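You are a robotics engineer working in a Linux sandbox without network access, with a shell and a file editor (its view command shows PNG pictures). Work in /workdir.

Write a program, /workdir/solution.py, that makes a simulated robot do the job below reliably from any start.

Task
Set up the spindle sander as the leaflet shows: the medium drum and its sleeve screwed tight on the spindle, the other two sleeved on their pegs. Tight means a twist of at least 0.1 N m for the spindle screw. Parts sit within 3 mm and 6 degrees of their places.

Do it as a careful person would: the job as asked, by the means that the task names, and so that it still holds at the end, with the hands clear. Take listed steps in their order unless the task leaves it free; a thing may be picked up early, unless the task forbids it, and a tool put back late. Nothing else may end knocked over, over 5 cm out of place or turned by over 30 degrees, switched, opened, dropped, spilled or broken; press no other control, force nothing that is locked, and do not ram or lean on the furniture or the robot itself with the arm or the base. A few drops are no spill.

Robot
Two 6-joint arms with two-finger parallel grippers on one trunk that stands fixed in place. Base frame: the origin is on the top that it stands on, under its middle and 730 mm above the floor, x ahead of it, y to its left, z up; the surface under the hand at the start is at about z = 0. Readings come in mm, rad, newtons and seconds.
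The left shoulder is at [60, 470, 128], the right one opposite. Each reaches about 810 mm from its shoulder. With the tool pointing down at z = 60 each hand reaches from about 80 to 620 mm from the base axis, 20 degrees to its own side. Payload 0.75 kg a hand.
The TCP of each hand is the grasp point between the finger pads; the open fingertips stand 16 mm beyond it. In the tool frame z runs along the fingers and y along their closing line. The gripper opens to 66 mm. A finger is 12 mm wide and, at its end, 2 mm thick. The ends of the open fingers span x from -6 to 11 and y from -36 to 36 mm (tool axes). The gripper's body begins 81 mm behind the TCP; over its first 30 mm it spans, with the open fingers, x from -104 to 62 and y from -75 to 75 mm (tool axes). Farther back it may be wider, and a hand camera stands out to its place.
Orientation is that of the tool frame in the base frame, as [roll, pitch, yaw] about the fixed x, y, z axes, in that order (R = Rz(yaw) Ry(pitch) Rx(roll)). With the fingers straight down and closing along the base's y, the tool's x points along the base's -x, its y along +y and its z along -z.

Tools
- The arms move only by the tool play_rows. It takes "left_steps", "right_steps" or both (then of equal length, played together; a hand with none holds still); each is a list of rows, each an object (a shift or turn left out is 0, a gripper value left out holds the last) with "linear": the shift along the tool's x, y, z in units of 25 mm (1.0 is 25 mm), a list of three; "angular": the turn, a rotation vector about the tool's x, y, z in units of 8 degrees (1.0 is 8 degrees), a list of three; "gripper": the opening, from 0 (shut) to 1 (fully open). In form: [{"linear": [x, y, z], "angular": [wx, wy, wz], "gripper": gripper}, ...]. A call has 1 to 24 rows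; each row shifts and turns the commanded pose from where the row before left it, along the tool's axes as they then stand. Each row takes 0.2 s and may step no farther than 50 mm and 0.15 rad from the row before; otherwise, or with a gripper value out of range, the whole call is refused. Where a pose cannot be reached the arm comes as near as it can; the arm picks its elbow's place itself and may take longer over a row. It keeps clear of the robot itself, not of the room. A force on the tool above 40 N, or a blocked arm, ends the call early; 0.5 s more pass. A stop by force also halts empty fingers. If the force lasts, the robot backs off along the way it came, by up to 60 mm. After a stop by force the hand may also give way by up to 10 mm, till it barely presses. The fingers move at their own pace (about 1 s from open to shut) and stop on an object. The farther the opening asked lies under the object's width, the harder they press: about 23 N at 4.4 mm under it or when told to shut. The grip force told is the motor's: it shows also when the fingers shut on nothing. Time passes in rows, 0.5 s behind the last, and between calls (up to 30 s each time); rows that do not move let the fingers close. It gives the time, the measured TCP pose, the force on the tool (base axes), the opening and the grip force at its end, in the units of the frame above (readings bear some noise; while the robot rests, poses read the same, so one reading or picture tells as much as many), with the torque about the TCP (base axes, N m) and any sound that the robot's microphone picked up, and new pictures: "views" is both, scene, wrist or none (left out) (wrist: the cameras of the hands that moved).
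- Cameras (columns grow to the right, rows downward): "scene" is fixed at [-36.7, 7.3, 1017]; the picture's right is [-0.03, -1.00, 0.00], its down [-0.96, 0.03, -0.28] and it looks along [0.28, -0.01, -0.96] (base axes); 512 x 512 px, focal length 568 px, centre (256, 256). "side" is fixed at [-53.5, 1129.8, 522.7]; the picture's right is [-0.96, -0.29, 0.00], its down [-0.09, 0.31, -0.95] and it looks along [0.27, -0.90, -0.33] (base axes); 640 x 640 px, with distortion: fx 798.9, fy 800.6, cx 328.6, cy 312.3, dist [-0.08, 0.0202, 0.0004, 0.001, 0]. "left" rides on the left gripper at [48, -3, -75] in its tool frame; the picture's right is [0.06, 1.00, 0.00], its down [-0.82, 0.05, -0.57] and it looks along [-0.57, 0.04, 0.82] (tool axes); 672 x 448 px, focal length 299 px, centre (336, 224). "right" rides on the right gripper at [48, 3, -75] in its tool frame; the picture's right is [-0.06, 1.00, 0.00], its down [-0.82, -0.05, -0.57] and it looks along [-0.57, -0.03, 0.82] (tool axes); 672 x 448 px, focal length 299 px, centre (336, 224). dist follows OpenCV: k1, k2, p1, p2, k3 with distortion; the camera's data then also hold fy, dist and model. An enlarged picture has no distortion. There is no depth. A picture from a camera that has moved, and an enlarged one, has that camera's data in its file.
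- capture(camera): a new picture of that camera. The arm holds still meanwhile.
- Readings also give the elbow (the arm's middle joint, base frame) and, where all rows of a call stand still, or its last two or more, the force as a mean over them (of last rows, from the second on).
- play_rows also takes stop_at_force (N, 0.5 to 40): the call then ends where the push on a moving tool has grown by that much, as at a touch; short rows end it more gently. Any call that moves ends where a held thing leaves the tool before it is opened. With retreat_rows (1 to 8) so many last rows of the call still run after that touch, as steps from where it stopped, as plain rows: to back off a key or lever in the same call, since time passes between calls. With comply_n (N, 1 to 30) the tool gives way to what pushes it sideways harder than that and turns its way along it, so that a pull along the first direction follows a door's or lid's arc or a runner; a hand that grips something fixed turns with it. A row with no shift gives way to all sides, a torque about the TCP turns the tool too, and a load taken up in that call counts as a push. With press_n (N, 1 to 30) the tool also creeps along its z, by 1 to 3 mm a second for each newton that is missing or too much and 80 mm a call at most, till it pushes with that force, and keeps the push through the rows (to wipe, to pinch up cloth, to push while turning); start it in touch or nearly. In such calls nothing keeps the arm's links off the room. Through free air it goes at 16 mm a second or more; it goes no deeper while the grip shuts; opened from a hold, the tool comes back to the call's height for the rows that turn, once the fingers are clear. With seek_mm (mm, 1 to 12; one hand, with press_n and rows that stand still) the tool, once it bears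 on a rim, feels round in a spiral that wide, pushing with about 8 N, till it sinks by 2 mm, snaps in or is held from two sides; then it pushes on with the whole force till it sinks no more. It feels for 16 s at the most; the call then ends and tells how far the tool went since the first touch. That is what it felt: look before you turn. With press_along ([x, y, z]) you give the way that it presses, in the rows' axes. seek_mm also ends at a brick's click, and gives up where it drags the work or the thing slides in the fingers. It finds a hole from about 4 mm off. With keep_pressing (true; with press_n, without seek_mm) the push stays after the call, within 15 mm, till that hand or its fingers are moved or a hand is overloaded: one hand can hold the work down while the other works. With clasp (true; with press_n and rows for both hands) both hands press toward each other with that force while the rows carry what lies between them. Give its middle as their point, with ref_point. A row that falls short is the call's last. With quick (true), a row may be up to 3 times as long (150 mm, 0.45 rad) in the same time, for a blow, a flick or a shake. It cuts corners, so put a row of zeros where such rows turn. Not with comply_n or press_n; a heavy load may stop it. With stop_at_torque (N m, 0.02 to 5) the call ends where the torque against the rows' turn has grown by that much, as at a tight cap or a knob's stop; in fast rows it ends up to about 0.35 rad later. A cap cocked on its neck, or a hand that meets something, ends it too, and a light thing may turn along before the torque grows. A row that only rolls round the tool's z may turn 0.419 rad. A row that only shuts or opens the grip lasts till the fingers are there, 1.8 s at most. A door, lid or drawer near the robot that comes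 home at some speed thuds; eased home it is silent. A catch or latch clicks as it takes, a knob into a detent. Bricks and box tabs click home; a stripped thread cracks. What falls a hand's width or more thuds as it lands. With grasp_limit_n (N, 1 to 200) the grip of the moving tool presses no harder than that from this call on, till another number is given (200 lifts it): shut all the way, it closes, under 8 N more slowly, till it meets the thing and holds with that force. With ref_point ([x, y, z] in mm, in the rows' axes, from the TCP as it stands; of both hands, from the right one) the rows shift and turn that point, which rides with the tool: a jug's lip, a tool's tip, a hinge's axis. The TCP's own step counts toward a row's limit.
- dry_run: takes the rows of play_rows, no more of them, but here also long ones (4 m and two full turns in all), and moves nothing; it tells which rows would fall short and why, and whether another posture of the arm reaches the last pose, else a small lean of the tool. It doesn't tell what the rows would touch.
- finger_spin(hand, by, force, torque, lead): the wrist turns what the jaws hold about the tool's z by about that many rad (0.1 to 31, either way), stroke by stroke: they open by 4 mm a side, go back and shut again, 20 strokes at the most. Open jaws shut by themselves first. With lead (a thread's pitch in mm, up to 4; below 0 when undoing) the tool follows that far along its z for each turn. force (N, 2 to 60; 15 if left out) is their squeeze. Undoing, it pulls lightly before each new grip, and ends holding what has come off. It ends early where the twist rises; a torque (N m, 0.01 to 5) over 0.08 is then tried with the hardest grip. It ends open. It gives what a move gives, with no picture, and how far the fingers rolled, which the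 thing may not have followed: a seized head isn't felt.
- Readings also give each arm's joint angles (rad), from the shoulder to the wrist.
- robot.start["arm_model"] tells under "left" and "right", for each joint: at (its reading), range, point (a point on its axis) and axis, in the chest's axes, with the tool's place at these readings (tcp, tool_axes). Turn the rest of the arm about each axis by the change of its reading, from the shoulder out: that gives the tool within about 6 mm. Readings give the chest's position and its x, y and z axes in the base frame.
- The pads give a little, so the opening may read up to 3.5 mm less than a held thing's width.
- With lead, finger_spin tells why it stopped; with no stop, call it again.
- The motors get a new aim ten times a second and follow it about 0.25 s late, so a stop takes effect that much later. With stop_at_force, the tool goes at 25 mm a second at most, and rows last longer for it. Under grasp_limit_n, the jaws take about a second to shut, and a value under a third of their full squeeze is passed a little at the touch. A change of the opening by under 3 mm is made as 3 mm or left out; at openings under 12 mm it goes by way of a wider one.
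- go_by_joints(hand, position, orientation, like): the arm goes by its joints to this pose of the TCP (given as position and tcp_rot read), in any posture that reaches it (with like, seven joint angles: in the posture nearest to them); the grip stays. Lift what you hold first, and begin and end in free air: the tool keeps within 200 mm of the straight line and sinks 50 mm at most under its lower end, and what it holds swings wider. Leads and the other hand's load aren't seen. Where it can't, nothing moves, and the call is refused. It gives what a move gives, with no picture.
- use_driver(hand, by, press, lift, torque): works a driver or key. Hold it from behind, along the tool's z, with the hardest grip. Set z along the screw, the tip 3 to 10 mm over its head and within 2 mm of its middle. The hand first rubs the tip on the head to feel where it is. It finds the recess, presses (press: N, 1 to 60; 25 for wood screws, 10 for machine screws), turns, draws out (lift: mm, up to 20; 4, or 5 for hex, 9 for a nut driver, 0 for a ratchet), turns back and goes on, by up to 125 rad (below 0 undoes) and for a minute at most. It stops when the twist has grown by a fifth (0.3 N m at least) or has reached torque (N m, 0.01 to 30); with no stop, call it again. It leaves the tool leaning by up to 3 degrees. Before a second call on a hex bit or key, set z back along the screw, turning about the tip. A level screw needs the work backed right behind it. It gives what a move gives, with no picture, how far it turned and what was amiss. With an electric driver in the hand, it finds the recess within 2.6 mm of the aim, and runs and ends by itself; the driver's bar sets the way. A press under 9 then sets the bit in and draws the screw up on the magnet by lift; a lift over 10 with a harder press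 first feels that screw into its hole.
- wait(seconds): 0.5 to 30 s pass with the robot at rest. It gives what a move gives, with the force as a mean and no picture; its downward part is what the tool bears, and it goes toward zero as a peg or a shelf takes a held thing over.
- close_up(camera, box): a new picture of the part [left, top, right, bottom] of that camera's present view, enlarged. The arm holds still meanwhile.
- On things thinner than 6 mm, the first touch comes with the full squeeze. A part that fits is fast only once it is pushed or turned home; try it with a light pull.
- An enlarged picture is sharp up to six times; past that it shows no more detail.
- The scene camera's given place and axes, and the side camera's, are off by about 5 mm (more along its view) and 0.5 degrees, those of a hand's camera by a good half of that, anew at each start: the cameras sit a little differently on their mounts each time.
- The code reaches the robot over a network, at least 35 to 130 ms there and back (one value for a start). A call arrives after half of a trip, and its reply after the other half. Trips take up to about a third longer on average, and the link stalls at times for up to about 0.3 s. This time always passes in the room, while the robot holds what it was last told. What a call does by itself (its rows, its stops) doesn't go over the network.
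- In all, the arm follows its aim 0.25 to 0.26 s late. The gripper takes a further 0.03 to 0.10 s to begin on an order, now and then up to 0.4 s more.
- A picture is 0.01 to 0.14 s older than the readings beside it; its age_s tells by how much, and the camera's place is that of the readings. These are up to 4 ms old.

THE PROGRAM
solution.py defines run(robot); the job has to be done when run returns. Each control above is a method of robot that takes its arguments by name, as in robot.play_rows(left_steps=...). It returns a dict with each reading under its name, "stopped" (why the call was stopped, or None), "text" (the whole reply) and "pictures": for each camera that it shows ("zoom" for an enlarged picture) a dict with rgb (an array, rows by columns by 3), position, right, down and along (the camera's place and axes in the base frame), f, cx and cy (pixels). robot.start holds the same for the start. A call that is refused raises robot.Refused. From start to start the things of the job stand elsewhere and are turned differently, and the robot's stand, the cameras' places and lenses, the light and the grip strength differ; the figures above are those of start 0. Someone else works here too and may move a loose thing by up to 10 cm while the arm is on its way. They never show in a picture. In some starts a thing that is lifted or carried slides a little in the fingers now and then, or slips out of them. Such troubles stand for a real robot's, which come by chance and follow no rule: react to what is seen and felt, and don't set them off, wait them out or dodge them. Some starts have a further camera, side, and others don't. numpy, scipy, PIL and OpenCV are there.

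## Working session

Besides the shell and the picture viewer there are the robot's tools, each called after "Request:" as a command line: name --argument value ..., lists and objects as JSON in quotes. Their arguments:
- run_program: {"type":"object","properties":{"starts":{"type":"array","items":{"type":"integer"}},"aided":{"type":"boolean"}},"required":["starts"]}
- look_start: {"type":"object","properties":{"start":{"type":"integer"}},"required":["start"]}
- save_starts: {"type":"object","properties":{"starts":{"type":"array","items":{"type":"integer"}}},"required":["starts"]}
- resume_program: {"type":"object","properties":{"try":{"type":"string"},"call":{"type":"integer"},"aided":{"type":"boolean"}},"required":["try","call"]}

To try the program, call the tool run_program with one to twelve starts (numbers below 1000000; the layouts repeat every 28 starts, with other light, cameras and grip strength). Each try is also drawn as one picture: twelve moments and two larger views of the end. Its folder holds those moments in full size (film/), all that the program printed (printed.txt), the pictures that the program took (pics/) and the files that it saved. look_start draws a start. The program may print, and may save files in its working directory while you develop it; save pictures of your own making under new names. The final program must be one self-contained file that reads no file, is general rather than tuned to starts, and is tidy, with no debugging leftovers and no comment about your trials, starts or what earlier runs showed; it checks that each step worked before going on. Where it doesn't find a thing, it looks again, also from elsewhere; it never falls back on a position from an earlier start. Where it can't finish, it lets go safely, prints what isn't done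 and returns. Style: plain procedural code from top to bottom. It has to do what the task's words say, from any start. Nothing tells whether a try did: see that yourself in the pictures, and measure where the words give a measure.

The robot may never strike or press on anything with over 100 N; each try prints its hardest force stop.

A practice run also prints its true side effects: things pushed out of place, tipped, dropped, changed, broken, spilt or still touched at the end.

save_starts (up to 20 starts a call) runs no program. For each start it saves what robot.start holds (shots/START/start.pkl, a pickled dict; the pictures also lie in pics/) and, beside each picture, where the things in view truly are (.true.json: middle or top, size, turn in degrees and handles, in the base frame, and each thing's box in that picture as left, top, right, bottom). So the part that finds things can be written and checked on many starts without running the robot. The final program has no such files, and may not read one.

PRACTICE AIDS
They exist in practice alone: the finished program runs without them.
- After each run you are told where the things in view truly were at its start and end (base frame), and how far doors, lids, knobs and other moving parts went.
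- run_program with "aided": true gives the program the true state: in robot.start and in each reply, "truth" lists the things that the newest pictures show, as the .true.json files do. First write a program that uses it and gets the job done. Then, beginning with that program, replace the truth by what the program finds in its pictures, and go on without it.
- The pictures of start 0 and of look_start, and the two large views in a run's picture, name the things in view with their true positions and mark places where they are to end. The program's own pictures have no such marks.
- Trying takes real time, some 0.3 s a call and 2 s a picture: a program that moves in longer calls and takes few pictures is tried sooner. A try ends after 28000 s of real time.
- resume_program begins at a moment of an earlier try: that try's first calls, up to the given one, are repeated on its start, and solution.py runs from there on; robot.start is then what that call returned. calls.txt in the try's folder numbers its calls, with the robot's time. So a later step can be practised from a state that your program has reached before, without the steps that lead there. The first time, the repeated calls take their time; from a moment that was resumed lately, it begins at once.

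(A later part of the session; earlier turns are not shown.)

```bash
cd /workdir && ls && wc -l src/*.py
```

```text
build.py
chk.py
dev
insp.py
lg
m.py
mont.py
pics
runs
shots
solution.py
src
start0
tab.py
v
   103 src/a_const.py
    95 src/b_geom.py
   331 src/c_edges.py
   113 src/d_arm.py
   140 src/e_room.py
   233 src/f_look.py
   283 src/g_survey.py
   231 src/h_plan.py
   242 src/i_work.py
   176 src/j_driver.py
   108 src/k_job.py
  2055 total
```

```bash
cd /workdir && cat src/a_const.py src/b_geom.py src/c_edges.py
```

```text
"""Sets up the spindle sander as its leaflet shows.

The scene camera maps the bench. Each arm is then calibrated against the sander, and every part is
picked and fitted by matching its known outline in the hand's camera. Lengths are in mm and angles in
rad. A pose is a 4 x 4 matrix in the base frame. A part's origin is the middle of its lower end, with z
along its axis. The sander's origin is where the spindle meets the table's top, with x toward the pegs.
"""
from types import SimpleNamespace as Record

import cv2
import numpy as np
from scipy.optimize import least_squares
from scipy.spatial.transform import Rotation

UP = np.array([0.0, 0.0, 1.0])
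DEG = np.pi / 180
UPRIGHT = np.cos(2.5 * DEG)

# The arms.
HANDS = ('left', 'right')
SIDE = {'left': 1, 'right': -1}
SHOULDER = {'left': np.array([60.0, 470.0, 128.0]), 'right': np.array([60.0, -470.0, 128.0])}
UPPER_ARM, FOREARM, HAND_LENGTH, ELBOW_BEND = 305.94, 300.0, 199.7, 0.1974
JOINT_LOW = np.array([-1.6, -1.2, 0.42, -2.6, 0.3, -2.95])
JOINT_HIGH = np.array([2.2, 1.15, 2.8, 2.6, 2.12, 2.95])
JOINT_SWEEP = np.array([500, 500, 400, 250, 250, 250])
RUN_UP = np.array([0.017, -0.03, -0.03, -0.024, 0.02, 0.02])
FULL_OPENING, PAD_GIVE = 66.0, 0.4
FINGER_TIP = np.array([3.0, 0.0, 16.2])
PARKED = np.array([170.0, 0.0, 200.0])
OFFSET_DOUBT = np.array([0.015, 0.02, 0.03, 0.04, 0.04, 0.04])
MOUNT_DOUBT = np.array([0.004, 0.006, 0.004])
SANDER_DOUBT = np.array([10, 10, 10, 0.04, 0.04, 0.03])

# The hand's shape. A finger's sections: way back from its end, its span in x and its faces beyond the opening.
FINGER_SECTIONS = ((0, -2, 8, 0, 2), (12, -6, 10, 1, 8), (25, -11, 13, 2, 14), (40, -16, 16, 4, 21),
                   (58, -20, 20, 4, 29), (78, -24, 24, 4, 36))
HAND_BLOCKS = (((-24, -75, -111), (24, 75, -81), (3, 7, 2)), ((32, -20, -100), (66, 20, -66), (3, 3, 2)),
               ((-110, -25, -135), (-45, 25, -96), (4, 3, 2)), ((-40, -40, -175), (40, 40, -125), (3, 3, 2)))
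LINK_RADIUS, POLE_RADIUS, POLE_TOP, FOOT_RADIUS, FOOT_TOP = 50.0, 45.0, 900.0, 110.0, 40.0
TURRET_RADIUS, TURRET_TOP = 80.0, 300.0
FINGER_END_POINTS, SURFACES = 16, 4
AWKWARD, REST_NEAR = 9.0, np.array([280.0, 0.0, 0.0])
HEADINGS = np.arange(0, 360, 15) * DEG

# The sander.
TABLE_HALF = (85.0, 80.0)
HOLE_RADIUS, HOLE_FLOOR = 31.0, -8.0
SPINDLE_RADIUS, SPINDLE_TOP, DRUM_TOP = 6.35, 70.5, 67.0
PLATE_TOP, PLATE_END, PLATE_HALF, SANDER_FOOT = -55.0, 180.0, 69.5, -69.5
LARGE_PEG, SMALL_PEG, PEG_TOP = (138.5, 32.5), (138.5, -45.2), -6.0
LARGE_PAD, SMALL_PAD, SANDER_WEIGHT = 30.4, 17.3, (20.0, 0.0, -50.0)

# The bench and the board that the things stand on.
BENCH_MIDDLE, BENCH_HALF, WORK_HALF, TILE = np.array([350.0, 0.0, 0.0]), (375, 600), (310, 540), 300
BOARD_HALF, BOARD_TOP, SANDER_LEVEL = (160.0, 400.0), 12.0, 82.0
STANDS, STAND_RADIUS = {'washer': (35, 190, 8), 'throat ring': (29, 275, 10), 'screw': (-35, 185, 14)}, 12
TOOL_BLOCK, BLOCK_HALF, BLOCK_TOP, DRIVER_HALF = (100, -340, 0), (35, 52.5), 70, (27, 25)
RIGHT_WALL, BACK_WALL = -612, 380
LEAFLET_FOOT, LEAFLET_LEAN, LEAFLET_HALF, LEAFLET_HEIGHT = 202, 27 * DEG, 210, 297

# Brightness, redness and yellowness of each material against the bench: the usual values and their spread.
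TINT = np.float32([[1 / 3, 1, 0], [1 / 3, -1, 1], [1 / 3, 0, -1]])
COLOURS = {'black': ((-1.0, -0.19, -0.3), (0.6, 0.1, 0.12)), 'steel': ((0.1, -0.17, -0.27), (0.8, 0.09, 0.1)),
           'red': ((-0.9, 0.68, -0.05), (1.0, 0.2, 0.2)), 'yellow': ((0.0, 0.03, 1.1), (0.7, 0.15, 0.35)),
           'brass': ((0.1, 0.0, 0.52), (0.8, 0.16, 0.2)), 'brown': ((-0.7, 0.13, 0.28), (0.7, 0.09, 0.11)),
           'blue': ((-0.8, -0.55, -0.8), (1.0, 0.18, 0.25))}

# The parts, in the leaflet's order. r, bore and h: radii and height. rim and mouth: their chamfers. The tool's
# point pad grips the axis at the height grip. On the sander a part enters at the level entry and rests at
# seat, while the fingers stay above the level stop.
TALL = dict(pad=(3, 0, 8), grip=57.5, stop=PLATE_TOP)
DRUM = dict(TALL, bore=6.9, h=70.0, rim=2.0, mouth=1.0, colour='black', squeeze=14)
SLEEVE = dict(TALL, h=69.0, rim=0.3, mouth=0.4, squeeze=8)
FLAT = dict(pad=FINGER_TIP, rim=0.85, mouth=0.95, squeeze=200)
PARTS = {
    'washer': Record(**FLAT, r=21.5, bore=6.85, h=5.0, colour='steel', grip=-0.5,
                     seat=(0, 0, HOLE_FLOOR), entry=SPINDLE_TOP, stop=-5.0),
    'medium drum': Record(**DRUM, r=19.05, seat=(0, 0, HOLE_FLOOR + 5), entry=SPINDLE_TOP),
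    'medium sleeve': Record(**SLEEVE, r=21.5, bore=19.6, colour='red', seat=(0, 0, HOLE_FLOOR + 5), entry=DRUM_TOP),
    'throat ring': Record(**FLAT, r=30.0, bore=23.0, h=8.0, colour='yellow', grip=2.5,
                          seat=(0, 0, HOLE_FLOOR), entry=DRUM_TOP, stop=0.0),
    'clamp disc': Record(**FLAT, r=17.0, bore=3.45, h=9.0, colour='brass', grip=2.5,
                         seat=(0, 0, DRUM_TOP), entry=SPINDLE_TOP, stop=DRUM_TOP),
    'screw': Record(pad=(4, 0, 13), r=5.5, bore=0.0, h=24.0, rim=0.7, mouth=0.0, colour='steel', grip=21.4, squeeze=200,
                    seat=(0, 0, DRUM_TOP + 9 - 20), entry=DRUM_TOP + 9, stop=DRUM_TOP + 15),
    'large drum': Record(**DRUM, r=25.4, seat=(*LARGE_PEG, PLATE_TOP), entry=PEG_TOP),
    'small drum': Record(**DRUM, r=12.7, seat=(*SMALL_PEG, PLATE_TOP), entry=PEG_TOP),
    'large sleeve': Record(**SLEEVE, r=27.85, bore=25.95, colour='brown', seat=(*LARGE_PEG, PLATE_TOP),
                           entry=PLATE_TOP + 70),
    'small sleeve': Record(**SLEEVE, r=15.15, bore=13.25, colour='blue', seat=(*SMALL_PEG, PLATE_TOP),
                           entry=PLATE_TOP + 70),
}

# The electric screwdriver. Its origin is the bit's tip, and its black patches face along x. It runs when pressed.
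DRIVER = Record(pad=(3, 0, 3), grip=178.0, r=21.0, h=220.0, squeeze=200)
THINGS = {**PARTS, 'driver': DRIVER}
HANDLE_LOW, HANDLE_ROUND, PATCH_HALF, PATCH_LOW, PATCH_TOP = 113.3, 6.3, 13.0, 127.7, 192.3
NOSE_RADIUS, NOSE_LOW, SHAFT_RADIUS, BIT_RADIUS, BIT_TOP, POINT_TOP = 14.0, 94.7, 3.3, 3.0, 24.0, 5.0
SOCKET_RADIUS, SOCKET_DEPTH, DRIVER_LEAN, DRIVER_PRESS = 4.9, 64.0, -76 * DEG, 10
METALS = ('steel', 'brass')
SHANK_RADIUS, SHANK_LENGTH, HEAD_FACE, HEAD_RECESS, DISC_RECESS = 2.9, 20.0, 4.42, 2.88, 4.25
SCREW_TILT, SCREW_LOOSE, SEATED = 81.5 * DEG, 6.0, 3.0


# ---------------------------------------------------------------- poses and kinematics

def turn(vector):
    return cv2.Rodrigues(np.asarray(vector, float))[0]


def turn_vector(matrix):
    return Rotation.from_matrix(matrix).as_rotvec()


def frame(axes=np.eye(3), origin=(0, 0, 0)):
    pose = np.eye(4)
    pose[:3, :3], pose[:3, 3] = axes, origin
    return pose


def invert(pose):
    return frame(pose[:3, :3].T, -pose[:3, :3].T @ pose[:3, 3])


def nudge(step):
    """The pose of a small shift and turn, given as six numbers."""
    return frame(turn(step[3:6]), step[:3])


def shifted(pose, shift):
    return frame(pose[:3, :3], pose[:3, 3] + shift)


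def carry(pose, points):
    return np.asarray(points, float) @ pose[:3, :3].T + pose[:3, 3]


def unit(vector):
    return vector / (np.linalg.norm(vector, axis=-1, keepdims=True) + 1e-12)


def angle_between(a, b):
    return np.arccos(np.clip(unit(a) @ unit(b), -1, 1))


def swing(a, b):
    """The shortest turn that takes direction a to direction b."""
    return turn(unit(np.cross(a, b) + [1e-9, 0, 0]) * angle_between(a, b))


def about_z(angle):
    c, s = np.cos(angle), np.sin(angle)
    return np.array([[c, -s, 0], [s, c, 0], [0, 0, 1]])


def about_y(angle):
    c, s = np.cos(angle), np.sin(angle)
    return np.array([[c, 0, s], [0, 1, 0], [-s, 0, c]])


def pointing_down(heading, lean=0.0):
    """Tool axes with the camera looking toward the heading and the fingers leaning the same way."""
    return about_z(heading) @ about_y(np.pi - lean)


def elbow_of(hand, q):
    return SHOULDER[hand] + about_z(-SIDE[hand] * q[0]) @ about_y(q[1] + ELBOW_BEND) @ (UPPER_ARM * UP)


def tool_of(hand, q):
    s = -SIDE[hand]
    forearm = about_z(s * q[0]) @ about_y(q[1] + q[2])
    axes = forearm @ about_z(s * q[3]) @ about_y(q[4]) @ about_z(s * q[5])
    return frame(axes, elbow_of(hand, q) + FOREARM * forearm[:, 2] + HAND_LENGTH * axes[:, 2])


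def joints_of(hand, tool):
    """Joint angles for a tool pose, elbow up; the arm is stretched toward a pose that is too far."""
    s = -SIDE[hand]
    wrist = tool[:3, 3] - HAND_LENGTH * tool[:3, 2] - SHOULDER[hand]
    span = np.clip(np.linalg.norm(wrist), 50, UPPER_ARM + FOREARM - 1e-6)
    heading = np.arctan2(wrist[1], wrist[0])
    upper = np.arctan2(np.hypot(wrist[0], wrist[1]), wrist[2]) - np.arccos(
        (UPPER_ARM ** 2 + span ** 2 - FOREARM ** 2) / (2 * UPPER_ARM * span))
    bend = np.arccos((span ** 2 - UPPER_ARM ** 2 - FOREARM ** 2) / (2 * UPPER_ARM * FOREARM))
    m = (about_z(heading) @ about_y(upper + bend)).T @ tool[:3, :3]
    return np.array([s * heading, upper - ELBOW_BEND, bend + ELBOW_BEND, s * np.arctan2(m[1, 2], m[0, 2]),
                     np.arccos(np.clip(m[2, 2], -1, 1)), s * np.arctan2(m[2, 1], -m[2, 0])])


def joint_room(q):
    """How far the joint nearest to its limit is from it."""
    return min((q - JOINT_LOW).min(), (JOINT_HIGH - q).min())


def heading_from(hand, point):
    return np.arctan2(point[1] - SHOULDER[hand][1], point[0] - SHOULDER[hand][0])


# ---------------------------------------------------------------- outlines: rows of point and tangent

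def line_edges(a, b, count):
    a, b = np.array(a, float), np.array(b, float)
    steps = (np.arange(count)[:, None] + 0.5) / count
    return np.c_[a + steps * (b - a), np.tile(unit(b - a), (count, 1))]


def circle_edges(centre, radius, count):
    angles = (np.arange(count) + 0.5) * 2 * np.pi / count
    c, s = np.cos(angles), np.sin(angles)
    return np.c_[centre + radius * np.c_[c, s, 0 * c], -s, c, 0 * c]


def flank_edges(centre, radius, low, high, eye, count):
    """The two straight sides of an upright cylinder as they show from the eye."""
    dx, dy = eye[0] - centre[0], eye[1] - centre[1]
    if np.hypot(dx, dy) < radius + 1:
        return np.zeros((0, 6))
    angles = np.arctan2(dy, dx) + np.array([-1, 1]) * np.arccos(radius / np.hypot(dx, dy))
    feet = np.array(centre[:2]) + radius * np.c_[np.cos(angles), np.sin(angles)]
    return np.vstack([line_edges([*foot, low], [*foot, high], count) for foot in feet])


def behind_cylinder(points, eye, radius, low, high):
    """Which points an upright cylinder about the z axis hides from the eye."""
    ray = eye - points
    rise = np.where(np.abs(ray[:, 2]) < 1e-6, 1e-6, ray[:, 2])
    ends = np.sort(np.c_[low - points[:, 2], high - points[:, 2]] / rise[:, None], axis=1)
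    first, last = np.maximum(ends[:, 0], 0), np.minimum(ends[:, 1], 1)
    nearest = -(points[:, :2] * ray[:, :2]).sum(1) / ((ray[:, :2] ** 2).sum(1) + 1e-9)
    closest = points[:, :2] + np.clip(nearest, first, last)[:, None] * ray[:, :2]
    return (first < last) & (np.linalg.norm(closest, axis=1) < radius)


def rim_edges(profile, eye, count):
    """Where the circles of a turned profile, given as (radius, z) corners, are outline from the eye."""
    profile = np.array(profile, float)
    faces = np.diff(profile, axis=0)
    found = []
    for (radius, z), before, after in zip(profile[1:-1], faces[:-1], faces[1:]):
        edges = circle_edges([0, 0, z], radius, count)
        ray = eye - edges[:, :3]
        outward = (ray[:, :2] * edges[:, :2]).sum(1) / radius
        facing = [face[1] * outward - face[0] * ray[:, 2] for face in (before, after)]
        found.append(edges[facing[0] * facing[1] < 0])
    return np.vstack(found)


def screw_edges(eye, shank=True):
    part = PARTS['screw']
    head = np.vstack([rim_edges([(0, SHANK_LENGTH), (part.r, SHANK_LENGTH), (part.r, part.h - 1.3),
                                 (HEAD_FACE, part.h), (0, part.h)], eye, 28),
                      flank_edges((0, 0), part.r, SHANK_LENGTH, part.h - 1.3, eye, 2)])
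    if eye[2] > part.h + 0.25 * np.hypot(*eye[:2]):
        face = circle_edges([0, 0, part.h], HEAD_FACE, 22)
        head = np.vstack([head, face[face[:, :2] @ eye[:2] > 0], circle_edges([0, 0, part.h], HEAD_RECESS, 16)])
    if not shank:
        return head
    shank = np.vstack([rim_edges([(0, 0), (SHANK_RADIUS - part.rim, 0), (SHANK_RADIUS, part.rim),
                                  (SHANK_RADIUS, SHANK_LENGTH)], eye, 24),
                       flank_edges((0, 0), SHANK_RADIUS, 1, SHANK_LENGTH - 0.5, eye, 16)])
    return np.vstack([shank[~behind_cylinder(shank[:, :3], eye, part.r + 0.2, SHANK_LENGTH, part.h)],
                      head[~behind_cylinder(head[:, :3], eye, SHANK_RADIUS + 0.2, 0, SHANK_LENGTH)]])


def part_edges(name, eye):
    """A part's outline and the mouth of its bore as they show from the eye, in the part's frame."""
    if name == 'screw':
        return screw_edges(eye)
    p = PARTS[name]
    edges = [rim_edges([(0, 0), (p.r - p.rim, 0), (p.r, p.rim), (p.r, p.h - p.rim), (p.r - p.rim, p.h), (0, p.h)],
                       eye, 56),
             flank_edges((0, 0), p.r, p.rim, p.h - p.rim, eye, max(1, int(p.h / 4)))]
    if not -5 < eye[2] < p.h + 5:
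        near, far = (p.h - p.mouth, p.mouth) if eye[2] > 0 else (p.mouth, p.h - p.mouth)
        far = DISC_RECESS if name == 'clamp disc' else far
        bore = circle_edges([0, 0, far], p.bore, int(20 + p.bore))
        through = bore[:, :2] + (eye[:2] - bore[:, :2]) * (near - far) / (eye[2] - far)
        edges += [circle_edges([0, 0, near], p.bore, int(12 + p.bore)),
                  bore[np.linalg.norm(through, axis=1) < p.bore - 0.5]]
    if p.colour in METALS:
        level = p.h if eye[2] > 0 else 0
        face = circle_edges([0, 0, level], p.r - p.rim, 56)
        edges += [face[face[:, :2] @ eye[:2] > p.r ** 2], circle_edges([0, 0, level], p.bore + p.mouth, 16)]
    return np.vstack(edges)


def behind_handle(points, eye):
    """Which points the driver's handle hides from an eye that faces its patch."""
    flat = DRIVER.r - HANDLE_ROUND
    return np.any([behind_cylinder(points - [flat, y, 0], eye - [flat, y, 0], HANDLE_ROUND + 0.3, HANDLE_LOW + 5, DRIVER.h)
                   for y in np.linspace(-flat, flat, 7)], axis=0)


def driver_edges(eye, lowest=0):
    """The driver's outline above a level, as it shows from an eye that faces its patch."""
    flat, low = DRIVER.r - HANDLE_ROUND, HANDLE_LOW + HANDLE_ROUND
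    sides = np.vstack([flank_edges((flat, y), HANDLE_ROUND, low, DRIVER.h - HANDLE_ROUND, eye, 20)
                       for y in (-flat, flat)])
    ray = unit((eye - [flat, 0, low]) * [1, 0, 1])
    foot = np.array([flat, 0, low]) + HANDLE_ROUND * np.array([ray[2], 0, -ray[0]])
    patch = [(DRIVER.r + 0.3, side * PATCH_HALF, z)
             for side, z in ((-1, PATCH_LOW), (1, PATCH_LOW), (1, PATCH_TOP), (-1, PATCH_TOP))]
    nose = circle_edges([0, 0, NOSE_LOW], NOSE_RADIUS, 40)
    shaft = np.vstack([flank_edges((0, 0), SHAFT_RADIUS, BIT_TOP, NOSE_LOW, eye, 24),
                       flank_edges((0, 0), BIT_RADIUS, POINT_TOP + 2, BIT_TOP, eye, 6)])
    shaft = shaft[(shaft[:, 2] > lowest) & ~behind_cylinder(shaft[:, :3], eye, NOSE_RADIUS + 0.5, NOSE_LOW, low)]
    below = np.vstack([nose[nose[:, 0] > 0], shaft])
    return np.vstack([sides[np.abs(sides[:, 1]) > flat], line_edges(foot - [0, flat, 0], foot + [0, flat, 0], 14),
                      *(line_edges(a, b, 14) for a, b in zip(patch, np.roll(patch, 1, 0))),
                      below[~behind_handle(below[:, :3], eye)]])


def sander_edges(eye, fitted=()):
    """The sander's sharp edges that show from the eye while the named parts are on it."""
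    a, b = TABLE_HALF
    edges = []
    for s in (-1, 1):
        z = HOLE_FLOOR if s * eye[0] > a else 0
        edges.append(line_edges([s * a, -b, z], [s * a, b, z], 24))
        z = HOLE_FLOOR if s * eye[1] > b else 0
        edges.append(line_edges([-a, s * b, z], [a, s * b, z], 24))
    hole = circle_edges([0, 0, 0], HOLE_RADIUS, 44)
    edges.append(hole[((eye[:2] - hole[:, :2]) * hole[:, :2]).sum(1) > -HOLE_RADIUS * 35])
    if 'medium drum' not in fitted:
        edges.append(circle_edges([0, 0, SPINDLE_TOP - 0.5], 3.15, 14))
    low = [circle_edges([*LARGE_PEG, PLATE_TOP], LARGE_PAD, 36), circle_edges([*SMALL_PEG, PLATE_TOP], SMALL_PAD, 26)]
    if eye[0] < PLATE_END:
        low.append(line_edges([PLATE_END, -62, PLATE_TOP - 1], [PLATE_END, 62, PLATE_TOP - 1], 14))
    for s in (-1, 1):
        if s * eye[1] < PLATE_HALF:
            low.append(line_edges([90, s * PLATE_HALF, PLATE_TOP - 1], [172, s * PLATE_HALF, PLATE_TOP - 1], 9))
    low = np.vstack(low)
    through = low[:, :2] + (eye[:2] - low[:, :2]) * (HOLE_FLOOR / 2 - low[:, 2:3]) / (eye[2] - low[:, 2:3])
    edges = np.vstack(edges + [low[(np.abs(through) > np.add(TABLE_HALF, 4)).any(1)]])
    posts = [((0, 0), SPINDLE_RADIUS, HOLE_FLOOR, SPINDLE_TOP - 3), (LARGE_PEG, SPINDLE_RADIUS, PLATE_TOP, PEG_TOP),
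             (SMALL_PEG, SPINDLE_RADIUS, PLATE_TOP, PEG_TOP)]
    posts += [(p.seat[:2], p.r, p.seat[2], p.seat[2] + p.h) for p in map(PARTS.get, fitted) if p.h > 30]
    for (x, y), radius, bottom, top in posts:
        edges = edges[~behind_cylinder(edges[:, :3] - [x, y, 0], eye - [x, y, 0], radius + 1, bottom, top)]
    return edges


def rectangle_edges(centre, half, spacing):
    corners = np.add(centre, np.array([[-1, -1, 0], [1, -1, 0], [1, 1, 0], [-1, 1, 0]]) * [*half, 0])
    return np.vstack([line_edges(a, b, int(np.linalg.norm(b - a) / spacing)) for a, b in zip(corners, np.roll(corners, 1, 0))])


def board_edges(eye):
    return np.vstack([rectangle_edges([0, 0, 0], BOARD_HALF, 14),
                      rectangle_edges(TOOL_BLOCK + BLOCK_TOP * UP, BLOCK_HALF, 14)])


def leaflet_edges(eye):
    """The lower part of the leaflet's border, about the middle of its foot."""
    left, right, upward = [0, LEAFLET_HALF, 0], [0, -LEAFLET_HALF, 0], about_y(LEAFLET_LEAN) @ (120 * UP)
    return np.vstack([line_edges(left, right, 40), line_edges(left, left + upward, 20), line_edges(right, right + upward, 20)])


def finger_corners(opening, side):
    """The line that bounds a finger in its hand's camera: outer edge, tip and inner edge, in tool axes."""
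    y = opening / 2 + np.array([15.9, 1.1, 0, 0, 3.5])
    return np.c_[[13.6, 8, 8, -2, -14.4], side * y, [-13.6, 16.4, 16.4, 16.2, -18.8]]


def finger_edges(opening):
    corners = [finger_corners(opening, side) for side in (-1, 1)]
    return np.vstack([line_edges(c[i], c[i + 1], count) for c in corners for i, count in ((0, 14), (2, 8), (3, 14))])


# ---------------------------------------------------------------- matching outlines to pictures

def project(pic, points):
    """Pixels of points given in the camera's frame."""
    return points[..., :2] / np.maximum(points[..., 2:], 1e-3) * pic.f + pic.centre


def project_edges(pic, pose, edges):
    """Pixels and unit tangents of a thing's edges, for its pose in the camera's frame."""
    pixels = project(pic, carry(pose, edges[:, :3]))
    return pixels, unit(project(pic, carry(pose, edges[:, :3] + 0.1 * edges[:, 3:])) - pixels)


def in_sight(pic, points, held=True):
    """Which points, in the camera's frame, lie in the picture and behind neither fingers nor held part."""
    pixels = np.round(np.clip(project(pic, points), -1e4, 1e4)).astype(int)
    rows, columns = pic.free.shape
    seen = (points[:, 2] > 20) & (pixels >= 0).all(1) & (pixels < [columns, rows]).all(1)
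    seen[seen] = pic.free[pixels[seen, 1], pixels[seen, 0]]
    if held and pic.held is not None:
        part, back = THINGS[pic.held[0]], invert(pic.held[1])
        points, eye = carry(back, points), back[:3, 3]
        seen &= ~behind_cylinder(points, eye, SHAFT_RADIUS + 0.5 if part is DRIVER else part.r + 1.5, -1, part.h + 1)
        if part is DRIVER:
            seen &= ~behind_handle(points, eye)
    return seen


def visible_edges(pic, pose, outline, held=True):
    edges = outline(invert(pose)[:3, 3])
    return edges[in_sight(pic, carry(pose, edges[:, :3]), held)]


def sample(image, pixels):
    return cv2.remap(image, pixels.astype(np.float32), None, cv2.INTER_LINEAR, borderMode=cv2.BORDER_REPLICATE)


def search_across(pic, pixels, tangents, reach):
    """For each pixel the normal, the way along it to the clearest colour step, and that step's size."""
    normals = tangents[:, ::-1] * [1, -1]
    offsets = np.arange(-reach - 1.5, reach + 1.6, 0.5)
    grid = pixels[:, None] + offsets[None, :, None] * normals[:, None]
    profile = sum(sample(pic.image, grid + k * tangents[:, None]) for k in (-1.2, 0, 1.2)) / 3
    step = np.linalg.norm(profile[:, 4:] - profile[:, :-4], axis=2)
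    before, here, after = step[:, :-2], step[:, 1:-1], step[:, 2:]
    offsets = offsets[3:-3]
    peaks = here * (here >= before) * (here >= after)
    best = np.argmax(np.sqrt(peaks) * np.exp(-0.5 * (offsets / reach) ** 2), axis=1)
    a, b, c, size = (values[np.arange(len(best)), best] for values in (before, here, after, peaks))
    return normals, offsets[best] + 0.25 * np.clip((a - c) / np.minimum(a - 2 * b + c, -1e-6), -1, 1), size


def fit_outline(pic, pose, outline, doubt, reaches=(6, 4, 3, 2), held=True):
    """Refines a pose in the camera's frame. doubt gives the leeway of its six numbers, in its own axes.

    Returns the pose, the share of the visible outline that lies on an edge, and how many points do.
    """
    start, share, count = pose, 0.0, 0
    stiffness = np.diag(1 / np.square(doubt))
    for reach in reaches:
        edges = visible_edges(pic, pose, outline, held)
        if len(edges) < 12:
            return pose, 0.0, 0
        pixels, tangents = project_edges(pic, pose, edges)
        normals, offsets, size = search_across(pic, pixels, tangents, reach)
        goal = (pixels * normals).sum(1) + offsets
        trust = np.clip((size - 3) / 12, 0, 1)
        for width in (reach / 2, reach / 3, reach / 4, reach / 4):
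            points = carry(pose, edges[:, :3])
            miss = (project(pic, points) * normals).sum(1) - goal
            depth = points[:, 2:]
            slope = np.c_[normals, -(points[:, :2] * normals).sum(1) / depth[:, 0]] * pic.f / depth @ pose[:3, :3]
            jacobian = np.c_[slope, np.cross(edges[:, :3], slope)]
            weight = trust / (1 + (miss / width) ** 2) ** 2
            strayed = invert(start) @ pose
            pull = stiffness @ np.r_[strayed[:3, 3], turn_vector(strayed[:3, :3])]
            pose = pose @ nudge(-np.linalg.solve(jacobian.T @ (weight[:, None] * jacobian) + stiffness,
                                                 jacobian.T @ (weight * miss) + pull))
        count = int(((np.abs(miss) < 1.0) & (size > 5)).sum())
        share = count / len(edges)
    return pose, share, count


def edge_maps(pic):
    """For eight directions, how clearly the picture shows an edge that runs that way."""
    if pic.maps is None:
        image = cv2.GaussianBlur(pic.image, (0, 0), 1.2)
        across, down = cv2.Sobel(image, -1, 1, 0) / 8, cv2.Sobel(image, -1, 0, 1) / 8
        xx, xy, yy = (across * across).sum(2), (across * down).sum(2), (down * down).sum(2)
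        slopes = [np.sqrt(np.maximum(s * s * xx - 2 * s * c * xy + c * c * yy, 0))
                  for c, s in zip(np.cos(np.arange(8) * np.pi / 8), np.sin(np.arange(8) * np.pi / 8))]
        maps = np.array([np.clip(slopes[i] - slopes[(i + 4) % 8] - 0.5, 0, None) for i in range(8)], np.float32)
        pic.maps = np.pad(maps / (maps + 3) * pic.free, ((0, 0), (1, 1), (1, 1)))
    return pic.maps


def edge_support(pic, pixels, tangents, shifts):
    """The mean edge clarity under the pixels for each of the shifts."""
    maps = edge_maps(pic)
    way = np.round(np.arctan2(tangents[:, 1], tangents[:, 0]) / np.pi * 8).astype(int) % 8
    at = np.round(pixels).astype(int)[None] + shifts[:, None] + 1
    columns, rows = np.clip(at[..., 0], 0, maps.shape[2] - 1), np.clip(at[..., 1], 0, maps.shape[1] - 1)
    return maps[way[None], rows, columns].mean(1)


def slide_outline(pic, poses, outline, reach, held=True):
    """Slides each candidate pose over the picture by up to reach pixels; returns the best match."""
    steps = np.arange(-(reach // 2) * 2, reach + 1, 2).astype(int)
    shifts = np.stack(np.meshgrid(steps, steps), -1).reshape(-1, 2)
    best, found = -1.0, poses[0]
    for pose in poses:
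        edges = visible_edges(pic, pose, outline, held)
        if len(edges) < 12:
            continue
        support = edge_support(pic, *project_edges(pic, pose, edges), shifts)
        support *= 1 - 0.1 * (shifts ** 2).sum(1) / reach ** 2
        if support.max() > best:
            middle = carry(pose, edges[:, :3].mean(0))
            moved = middle + np.append(shifts[support.argmax()] * middle[2] / pic.f, 0)
            best, found = support.max(), shifted(pose, moved - middle)
    return found


def variants(pose, centre, scales=(1,), turns=((0, 0, 0),)):
    """A pose moved along the line of sight to its centre and turned about that centre, in its own axes."""
    middle = carry(pose, centre)
    return [shifted(pose @ frame(turn(v), centre - turn(v) @ centre), (scale - 1) * middle)
            for scale in scales for v in turns]


def as_picture(raw):
    """A picture ready for matching, with its camera's pose as told."""
    u, _, v = np.linalg.svd(np.array([raw['right'], raw['down'], raw['along']], float).T)
    rgb = np.ascontiguousarray(raw['rgb'])
    free = np.zeros(rgb.shape[:2], bool)
    free[3:-3, 3:-3] = True
    gain = np.clip(110 / max(np.percentile(rgb, 70), 1), 1, 2.5)
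    return Record(rgb=rgb, image=cv2.GaussianBlur(rgb.astype(np.float32), (0, 0), 0.7) * np.float32(gain),
                  f=raw['f'], centre=np.array([raw['cx'], raw['cy']]) - 0.5, view=frame(u @ v, raw['position']),
                  free=free, held=None, maps=None)


def mask_fingers(pic, mount, opening):
    mask = np.zeros(pic.free.shape, np.uint8)
    for side in (-1, 1):
        c = project(pic, carry(invert(mount), finger_corners(opening, side)))
        below = c[4] + 8 * (c[4] - c[3])
        polygon = np.vstack([c, below, [side * 6000, below[1]], [side * 6000, c[0, 1]]])
        cv2.fillPoly(mask, [polygon.round().astype(np.int32)], 1)
    margin = 2 * int(2 + pic.f / 200) + 1
    pic.free &= cv2.dilate(mask, np.ones((margin, margin), np.uint8)) == 0


def nominal_mount(hand):
    s = SIDE[hand]
    u, _, v = np.linalg.svd(np.array([[0.0597 * s, 0.9982, 0], [-0.8167, 0.0488 * s, -0.575],
                                      [-0.574, 0.0343 * s, 0.818]]).T)
    return frame(u @ v, [47.5, -3.0 * s, -75.3])
```

```bash
cd /workdir && cat src/d_arm.py src/e_room.py
```

```text
# ---------------------------------------------------------------- moving an arm

def new_arm(robot, hand):
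    """An arm's state. q and aim are joint angles as read and as commanded; offsets make q the true ones."""
    arm = Record(robot=robot, hand=hand, camera=as_picture(robot.start['pictures'][hand]), mount=nominal_mount(hand),
                 offsets=np.zeros(6), trim=np.zeros(6), held=None, grasp=None)
    take_readings(arm, robot.start)
    arm.aim = arm.q.copy()
    return arm


def take_readings(arm, reply):
    DBG.t, DBG.reply = reply['t'], reply  #DBG
    arm.q = np.delete(reply[arm.hand + '_joint angles'], 2)
    arm.width = reply[arm.hand + '_grip_width']
    arm.force = np.array(reply[arm.hand + '_wrist_force'])
    arm.stopped = reply.get('stopped')
    arm.heard = reply.get('text', '').partition('heard:')[2]


def tool_now(arm):
    return tool_of(arm.hand, arm.q + arm.offsets)


def tool_aimed(arm):
    """Where the tool would be if it had followed its last order."""
    return tool_of(arm.hand, arm.aim - arm.trim + arm.offsets)


def rows_between(a, b):
    """Rows that take the commanded pose from a to b within the limits of a row."""
    step = invert(a) @ b
    spin = turn_vector(step[:3, :3])
    count = int(max(np.linalg.norm(step[:3, 3]) / 49, np.linalg.norm(spin) / 0.148)) + 1
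    return [{'linear': (turn(spin * i / count).T @ step[:3, 3] / count / 25).tolist(),
             'angular': (spin / count / DEG / 8).tolist()} for i in range(count)]


def follow(arm, path, opening=None, **options):
    """Moves through a list of true joint vectors. Returns whether the move ran to its end."""
    rows = []
    for q in path:
        aim = q - arm.offsets + arm.trim
        rows += rows_between(tool_of(arm.hand, arm.aim), tool_of(arm.hand, aim))
        arm.aim = aim
    if opening is not None:
        rows[0]['gripper'] = float(np.clip(opening / FULL_OPENING, 0, 1))
    for first in range(0, len(rows), 24):
        take_readings(arm, arm.robot.play_rows(**{arm.hand + '_steps': rows[first:first + 24]}, **options))
        if arm.stopped:
            log('STOP', DBG.t, arm.hand, arm.stopped)  #DBG
            arm.aim = arm.q.copy()
            return False
    return True


def eased(length, step):
    """Fractions of a way in steps of at most the given size, slower at both ends."""
    ramp = np.linspace(0, 1, int(1.35 * length / step) + 2)[1:]
    return ramp - 0.35 * np.sin(2 * np.pi * ramp) / (2 * np.pi)


def straight_path(hand, start, goal, step):
    spin, shift = turn_vector(start[:3, :3].T @ goal[:3, :3]), goal[:3, 3] - start[:3, 3]
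    return [joints_of(hand, frame(start[:3, :3] @ turn(f * spin), start[:3, 3] + f * shift))
            for f in eased(max(np.linalg.norm(shift), 200 * np.linalg.norm(spin)), step)]


def joint_path(corners, step):
    """Eased steps through the corners of a way in joint space."""
    corners = np.array(corners)
    marks = np.r_[0, np.cumsum(np.linalg.norm(np.diff(corners, axis=0) * JOINT_SWEEP, axis=1) + 1e-6)]
    return np.transpose([np.interp(eased(marks[-1], step) * marks[-1], marks, joint) for joint in corners.T])


def go_straight(arm, goal, step=20, **options):
    return follow(arm, straight_path(arm.hand, tool_aimed(arm), goal, step), **options)


def come_down(arm, goal, gain=0.7):
    """Reaches a pose in free air and learns how far the joints lag there.

    Each joint arrives from beyond the play of its friction, and in the direction that it needs to go on
    downward. That makes the lag repeatable.
    """
    q, above = joints_of(arm.hand, goal), shifted(goal, 20 * UP)
    back = joints_of(arm.hand, above) - q
    back = np.where(np.abs(back) > 0.008, np.sign(back), np.sign(RUN_UP)) * np.clip(np.abs(back), np.abs(RUN_UP), 0.12)
    start = tool_aimed(arm)
    if np.linalg.norm(start[:3, 3] - goal[:3, 3]) > 36:
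        path = straight_path(arm.hand, start, above, 18)
    else:
        path = [(arm.aim - arm.trim + arm.offsets + q + back) / 2]
    if not follow(arm, path + [q + share * back for share in (1, 1, 0.85, 0.55, 0.25, 0.07, 0)]):
        return False
    arm.trim = np.clip(arm.trim + gain * (arm.aim - arm.trim - arm.q), -0.06, 0.06)
    return True


def set_opening(arm, opening, **options):
    rows = [{'gripper': float(np.clip(opening / FULL_OPENING, 0, 1))}, {}]
    take_readings(arm, arm.robot.play_rows(**{arm.hand + '_steps': rows}, **options))


def settle(arm):
    """Orders the arm by its joints to where it stands in free air, so that its commanded pose is known again."""
    arm.aim = arm.q.copy()
    tool = tool_of(arm.hand, arm.aim)
    take_readings(arm, arm.robot.go_by_joints(hand=arm.hand, position=tool[:3, 3].tolist(),
                                              orientation=Rotation.from_matrix(tool[:3, :3]).as_euler('xyz').tolist(),
                                              like=np.insert(arm.aim, 2, 0).tolist()))


# ---------------------------------------------------------------- keeping clear

def box(pose, low, high):
    low, high = np.array(low, float), np.array(high, float)
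    return pose @ frame(origin=(low + high) / 2), (high - low) / 2, False


def slab(pose, half, low, high):
    return box(pose, (*np.negative(half), low), (*half, high))


def cylinder(pose, radius, low, high):
    return pose @ frame(origin=(0, 0, (low + high) / 2)), np.array([radius, radius, (high - low) / 2]), True


def seat_pose(sander, name, level=None):
    x, y, z = PARTS[name].seat
    return sander @ frame(origin=(x, y, z if level is None else level))


def sander_gap(board, sander):
    """How far the sander's foot is above the board where that bears it. It may hang tilted over the edge."""
    x, y, _ = carry(invert(board) @ sander, SANDER_WEIGHT)
    support = carry(board, [*np.clip([x, y], np.negative(BOARD_HALF), BOARD_HALF), 0])
    return SANDER_FOOT - carry(invert(sander), support)[2]


def stand_on(board):
    """The driver's pose in its block, with a patch facing the board's right end."""
    return board @ frame(about_z(-90 * DEG), np.add(TOOL_BLOCK, (BLOCK_TOP - SOCKET_DEPTH) * UP))


def middle_of(name, pose):
    return carry(pose, PARTS[name].h / 2 * UP)


def sander_solids(cell):
    """The sander with the parts that are on it."""
    sander = cell.sander
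    return [slab(sander, TABLE_HALF, SANDER_FOOT, 0),
            box(sander, (0, -PLATE_HALF, SANDER_FOOT), (PLATE_END, PLATE_HALF, PLATE_TOP)),
            cylinder(sander, SPINDLE_RADIUS, 0, SPINDLE_TOP),
            *(cylinder(sander @ frame(origin=(*peg, 0)), SPINDLE_RADIUS, PLATE_TOP, PEG_TOP)
              for peg in (LARGE_PEG, SMALL_PEG)),
            *(cylinder(seat_pose(sander, name), PARTS[name].r, 0, PARTS[name].h) for name in cell.fitted)]


def fixed_solids(cell):
    """What else stands on the bench. A leaflet that was not seen is taken to stand all along the board."""
    driver = DRIVER.h * all(arm.held != 'driver' for arm in cell.arms)
    leaflet, half = cell.leaflet, LEAFLET_HALF
    if leaflet is None:
        leaflet, half = cell.board @ frame(origin=(LEAFLET_FOOT, 0, -BOARD_TOP)), BOARD_HALF[1]
    return [slab(cell.stand, BLOCK_HALF[::-1], SOCKET_DEPTH - BLOCK_TOP, SOCKET_DEPTH),
            slab(cell.stand, DRIVER_HALF[::-1], 0, driver + 2),
            box(leaflet @ frame(about_y(LEAFLET_LEAN)), (0, -half, 0), (60, half, LEAFLET_HEIGHT)),
            cylinder(np.eye(4), POLE_RADIUS, 0, POLE_TOP),
            *(cylinder(frame(origin=SHOULDER[hand] * [1, 1, 0]), radius, 0, top) for hand in HANDS
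              for radius, top in ((FOOT_RADIUS, FOOT_TOP), (TURRET_RADIUS, TURRET_TOP)))]


def solids_of(cell, arm=None, but=None):
    """Everything that an arm has to keep clear of, as boxes and cylinders, apart from the named part."""
    middle = frame(origin=cell.board[:3, 3])
    found = [slab(np.eye(4), (1500, 1500), -50, 0), slab(cell.board, BOARD_HALF, -BOARD_TOP, 0),
             *sander_solids(cell), *fixed_solids(cell),
             box(middle, (-900, -1500, -50), (900, RIGHT_WALL, 1500)), box(middle, (BACK_WALL, -900, -50), (900, 900, 1500))]
    found += [cylinder(cell.board @ frame(origin=(x, y, 0)), STAND_RADIUS, 0, top) for x, y, top in STANDS.values()]
    found += [cylinder(pose, PARTS[name].r + 3, 0, PARTS[name].h) for name, pose in cell.parts.items() if name != but]
    found += [cylinder(tool_now(other), 120, -350, 20) for other in cell.arms if arm and other is not arm]
    return Record(back=np.array([invert(pose) for pose, _, _ in found]), half=np.array([s[1] for s in found]),
                  round=np.array([s[2] for s in found]), shunned=cell.shunned)


def distances(solids, points):
    """The distance of each point from each solid, below zero inside it."""
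    local = np.abs(np.asarray(points) @ solids.back[:, :3, :3].transpose(0, 2, 1) + solids.back[:, None, :3, 3])
    local[solids.round, :, 0] = np.linalg.norm(local[solids.round, :, :2], axis=2)
    local[solids.round, :, 1] = 0
    beyond = local - solids.half[:, None]
    return np.linalg.norm(np.maximum(beyond, 0), axis=2) + np.minimum(beyond.max(2), 0)


def hand_shape(opening, held=None, grasp=None):
    """Points of the hand and of what it holds, in tool axes, each with the room that it needs."""
    points = [(x, side * (opening / 2 + y), FINGER_TIP[2] - back, min(back / 6, 6))
              for back, low, high, inner, outer in FINGER_SECTIONS
              for side in (-1, 1) for x in (low, high) for y in (inner, outer)]
    for low, high, counts in HAND_BLOCKS:
        grid = np.meshgrid(*[np.linspace(*span) for span in zip(low, high, counts)], [8])
        points += list(np.stack(grid, -1).reshape(-1, 4))
    if held:
        part = THINGS[held]
        rims = np.vstack([circle_edges([0, 0, z], part.r, 10)[:, :3] for z in (0, part.h / 2, part.h)])
        points += list(np.c_[carry(grasp, rims), np.zeros(len(rims))])
    return np.array(points)


def room_to(solids, hand, q, shape):
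    """The room left between each solid and each point of an arm that stands at these true joint angles."""
    tool = tool_of(hand, q)
    links = np.linspace(carry(tool, [0, 0, -HAND_LENGTH]), elbow_of(hand, q), 6)
    return distances(solids, np.vstack([carry(tool, shape[:, :3]), links])) - np.r_[shape[:, 3], [LINK_RADIUS] * 6]


def clearance(solids, hand, q, shape):
    return room_to(solids, hand, q, shape).min()


def raised(q, angle):
    """Joint angles with the arm swung up about its shoulder and the hand's slant kept as far as it can be."""
    return np.clip(q + [0, -angle, 0, 0, angle * np.cos(q[3]), 0], np.minimum(q, JOINT_LOW), np.maximum(q, JOINT_HIGH))


def travel(cell, arm, goal, opening=None):
    """Takes the tool through free air to a pose, by the lowest way that keeps well clear."""
    solids = solids_of(cell, arm, arm.held)
    shape = hand_shape(max(arm.width, opening or 0), arm.held, arm.grasp)
    first, last = arm.aim - arm.trim + arm.offsets, joints_of(arm.hand, goal)
    ends = [clearance(solids, arm.hand, q, shape) for q in (first, last)]
    best, way = -np.inf, None
    for a, b in sorted(np.ndindex(5, 5), key=sum):
        path = joint_path([first, raised(first, 0.11 * a), raised(last, 0.11 * b), last], 25 if arm.held else 38)
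        spare = min(clearance(solids, arm.hand, q, shape) - min(
            25, *(end - 2 + 0.1 * np.linalg.norm((q - at) * JOINT_SWEEP) for end, at in zip(ends, (first, last))))
            for q in path)
        if spare > best:
            best, way = spare, path
        if spare >= 0:
            break
    log('travel', arm.hand, a, b, round(best, 1), np.round(ends))  #DBG
    return follow(arm, way, opening)


def park(cell, arm):
    goal = frame(pointing_down(0), SHOULDER[arm.hand] + PARKED)
    if np.linalg.norm(tool_now(arm)[:3, 3] - goal[:3, 3]) > 30:
        travel(cell, arm, goal, None if arm.held else FULL_OPENING)
```

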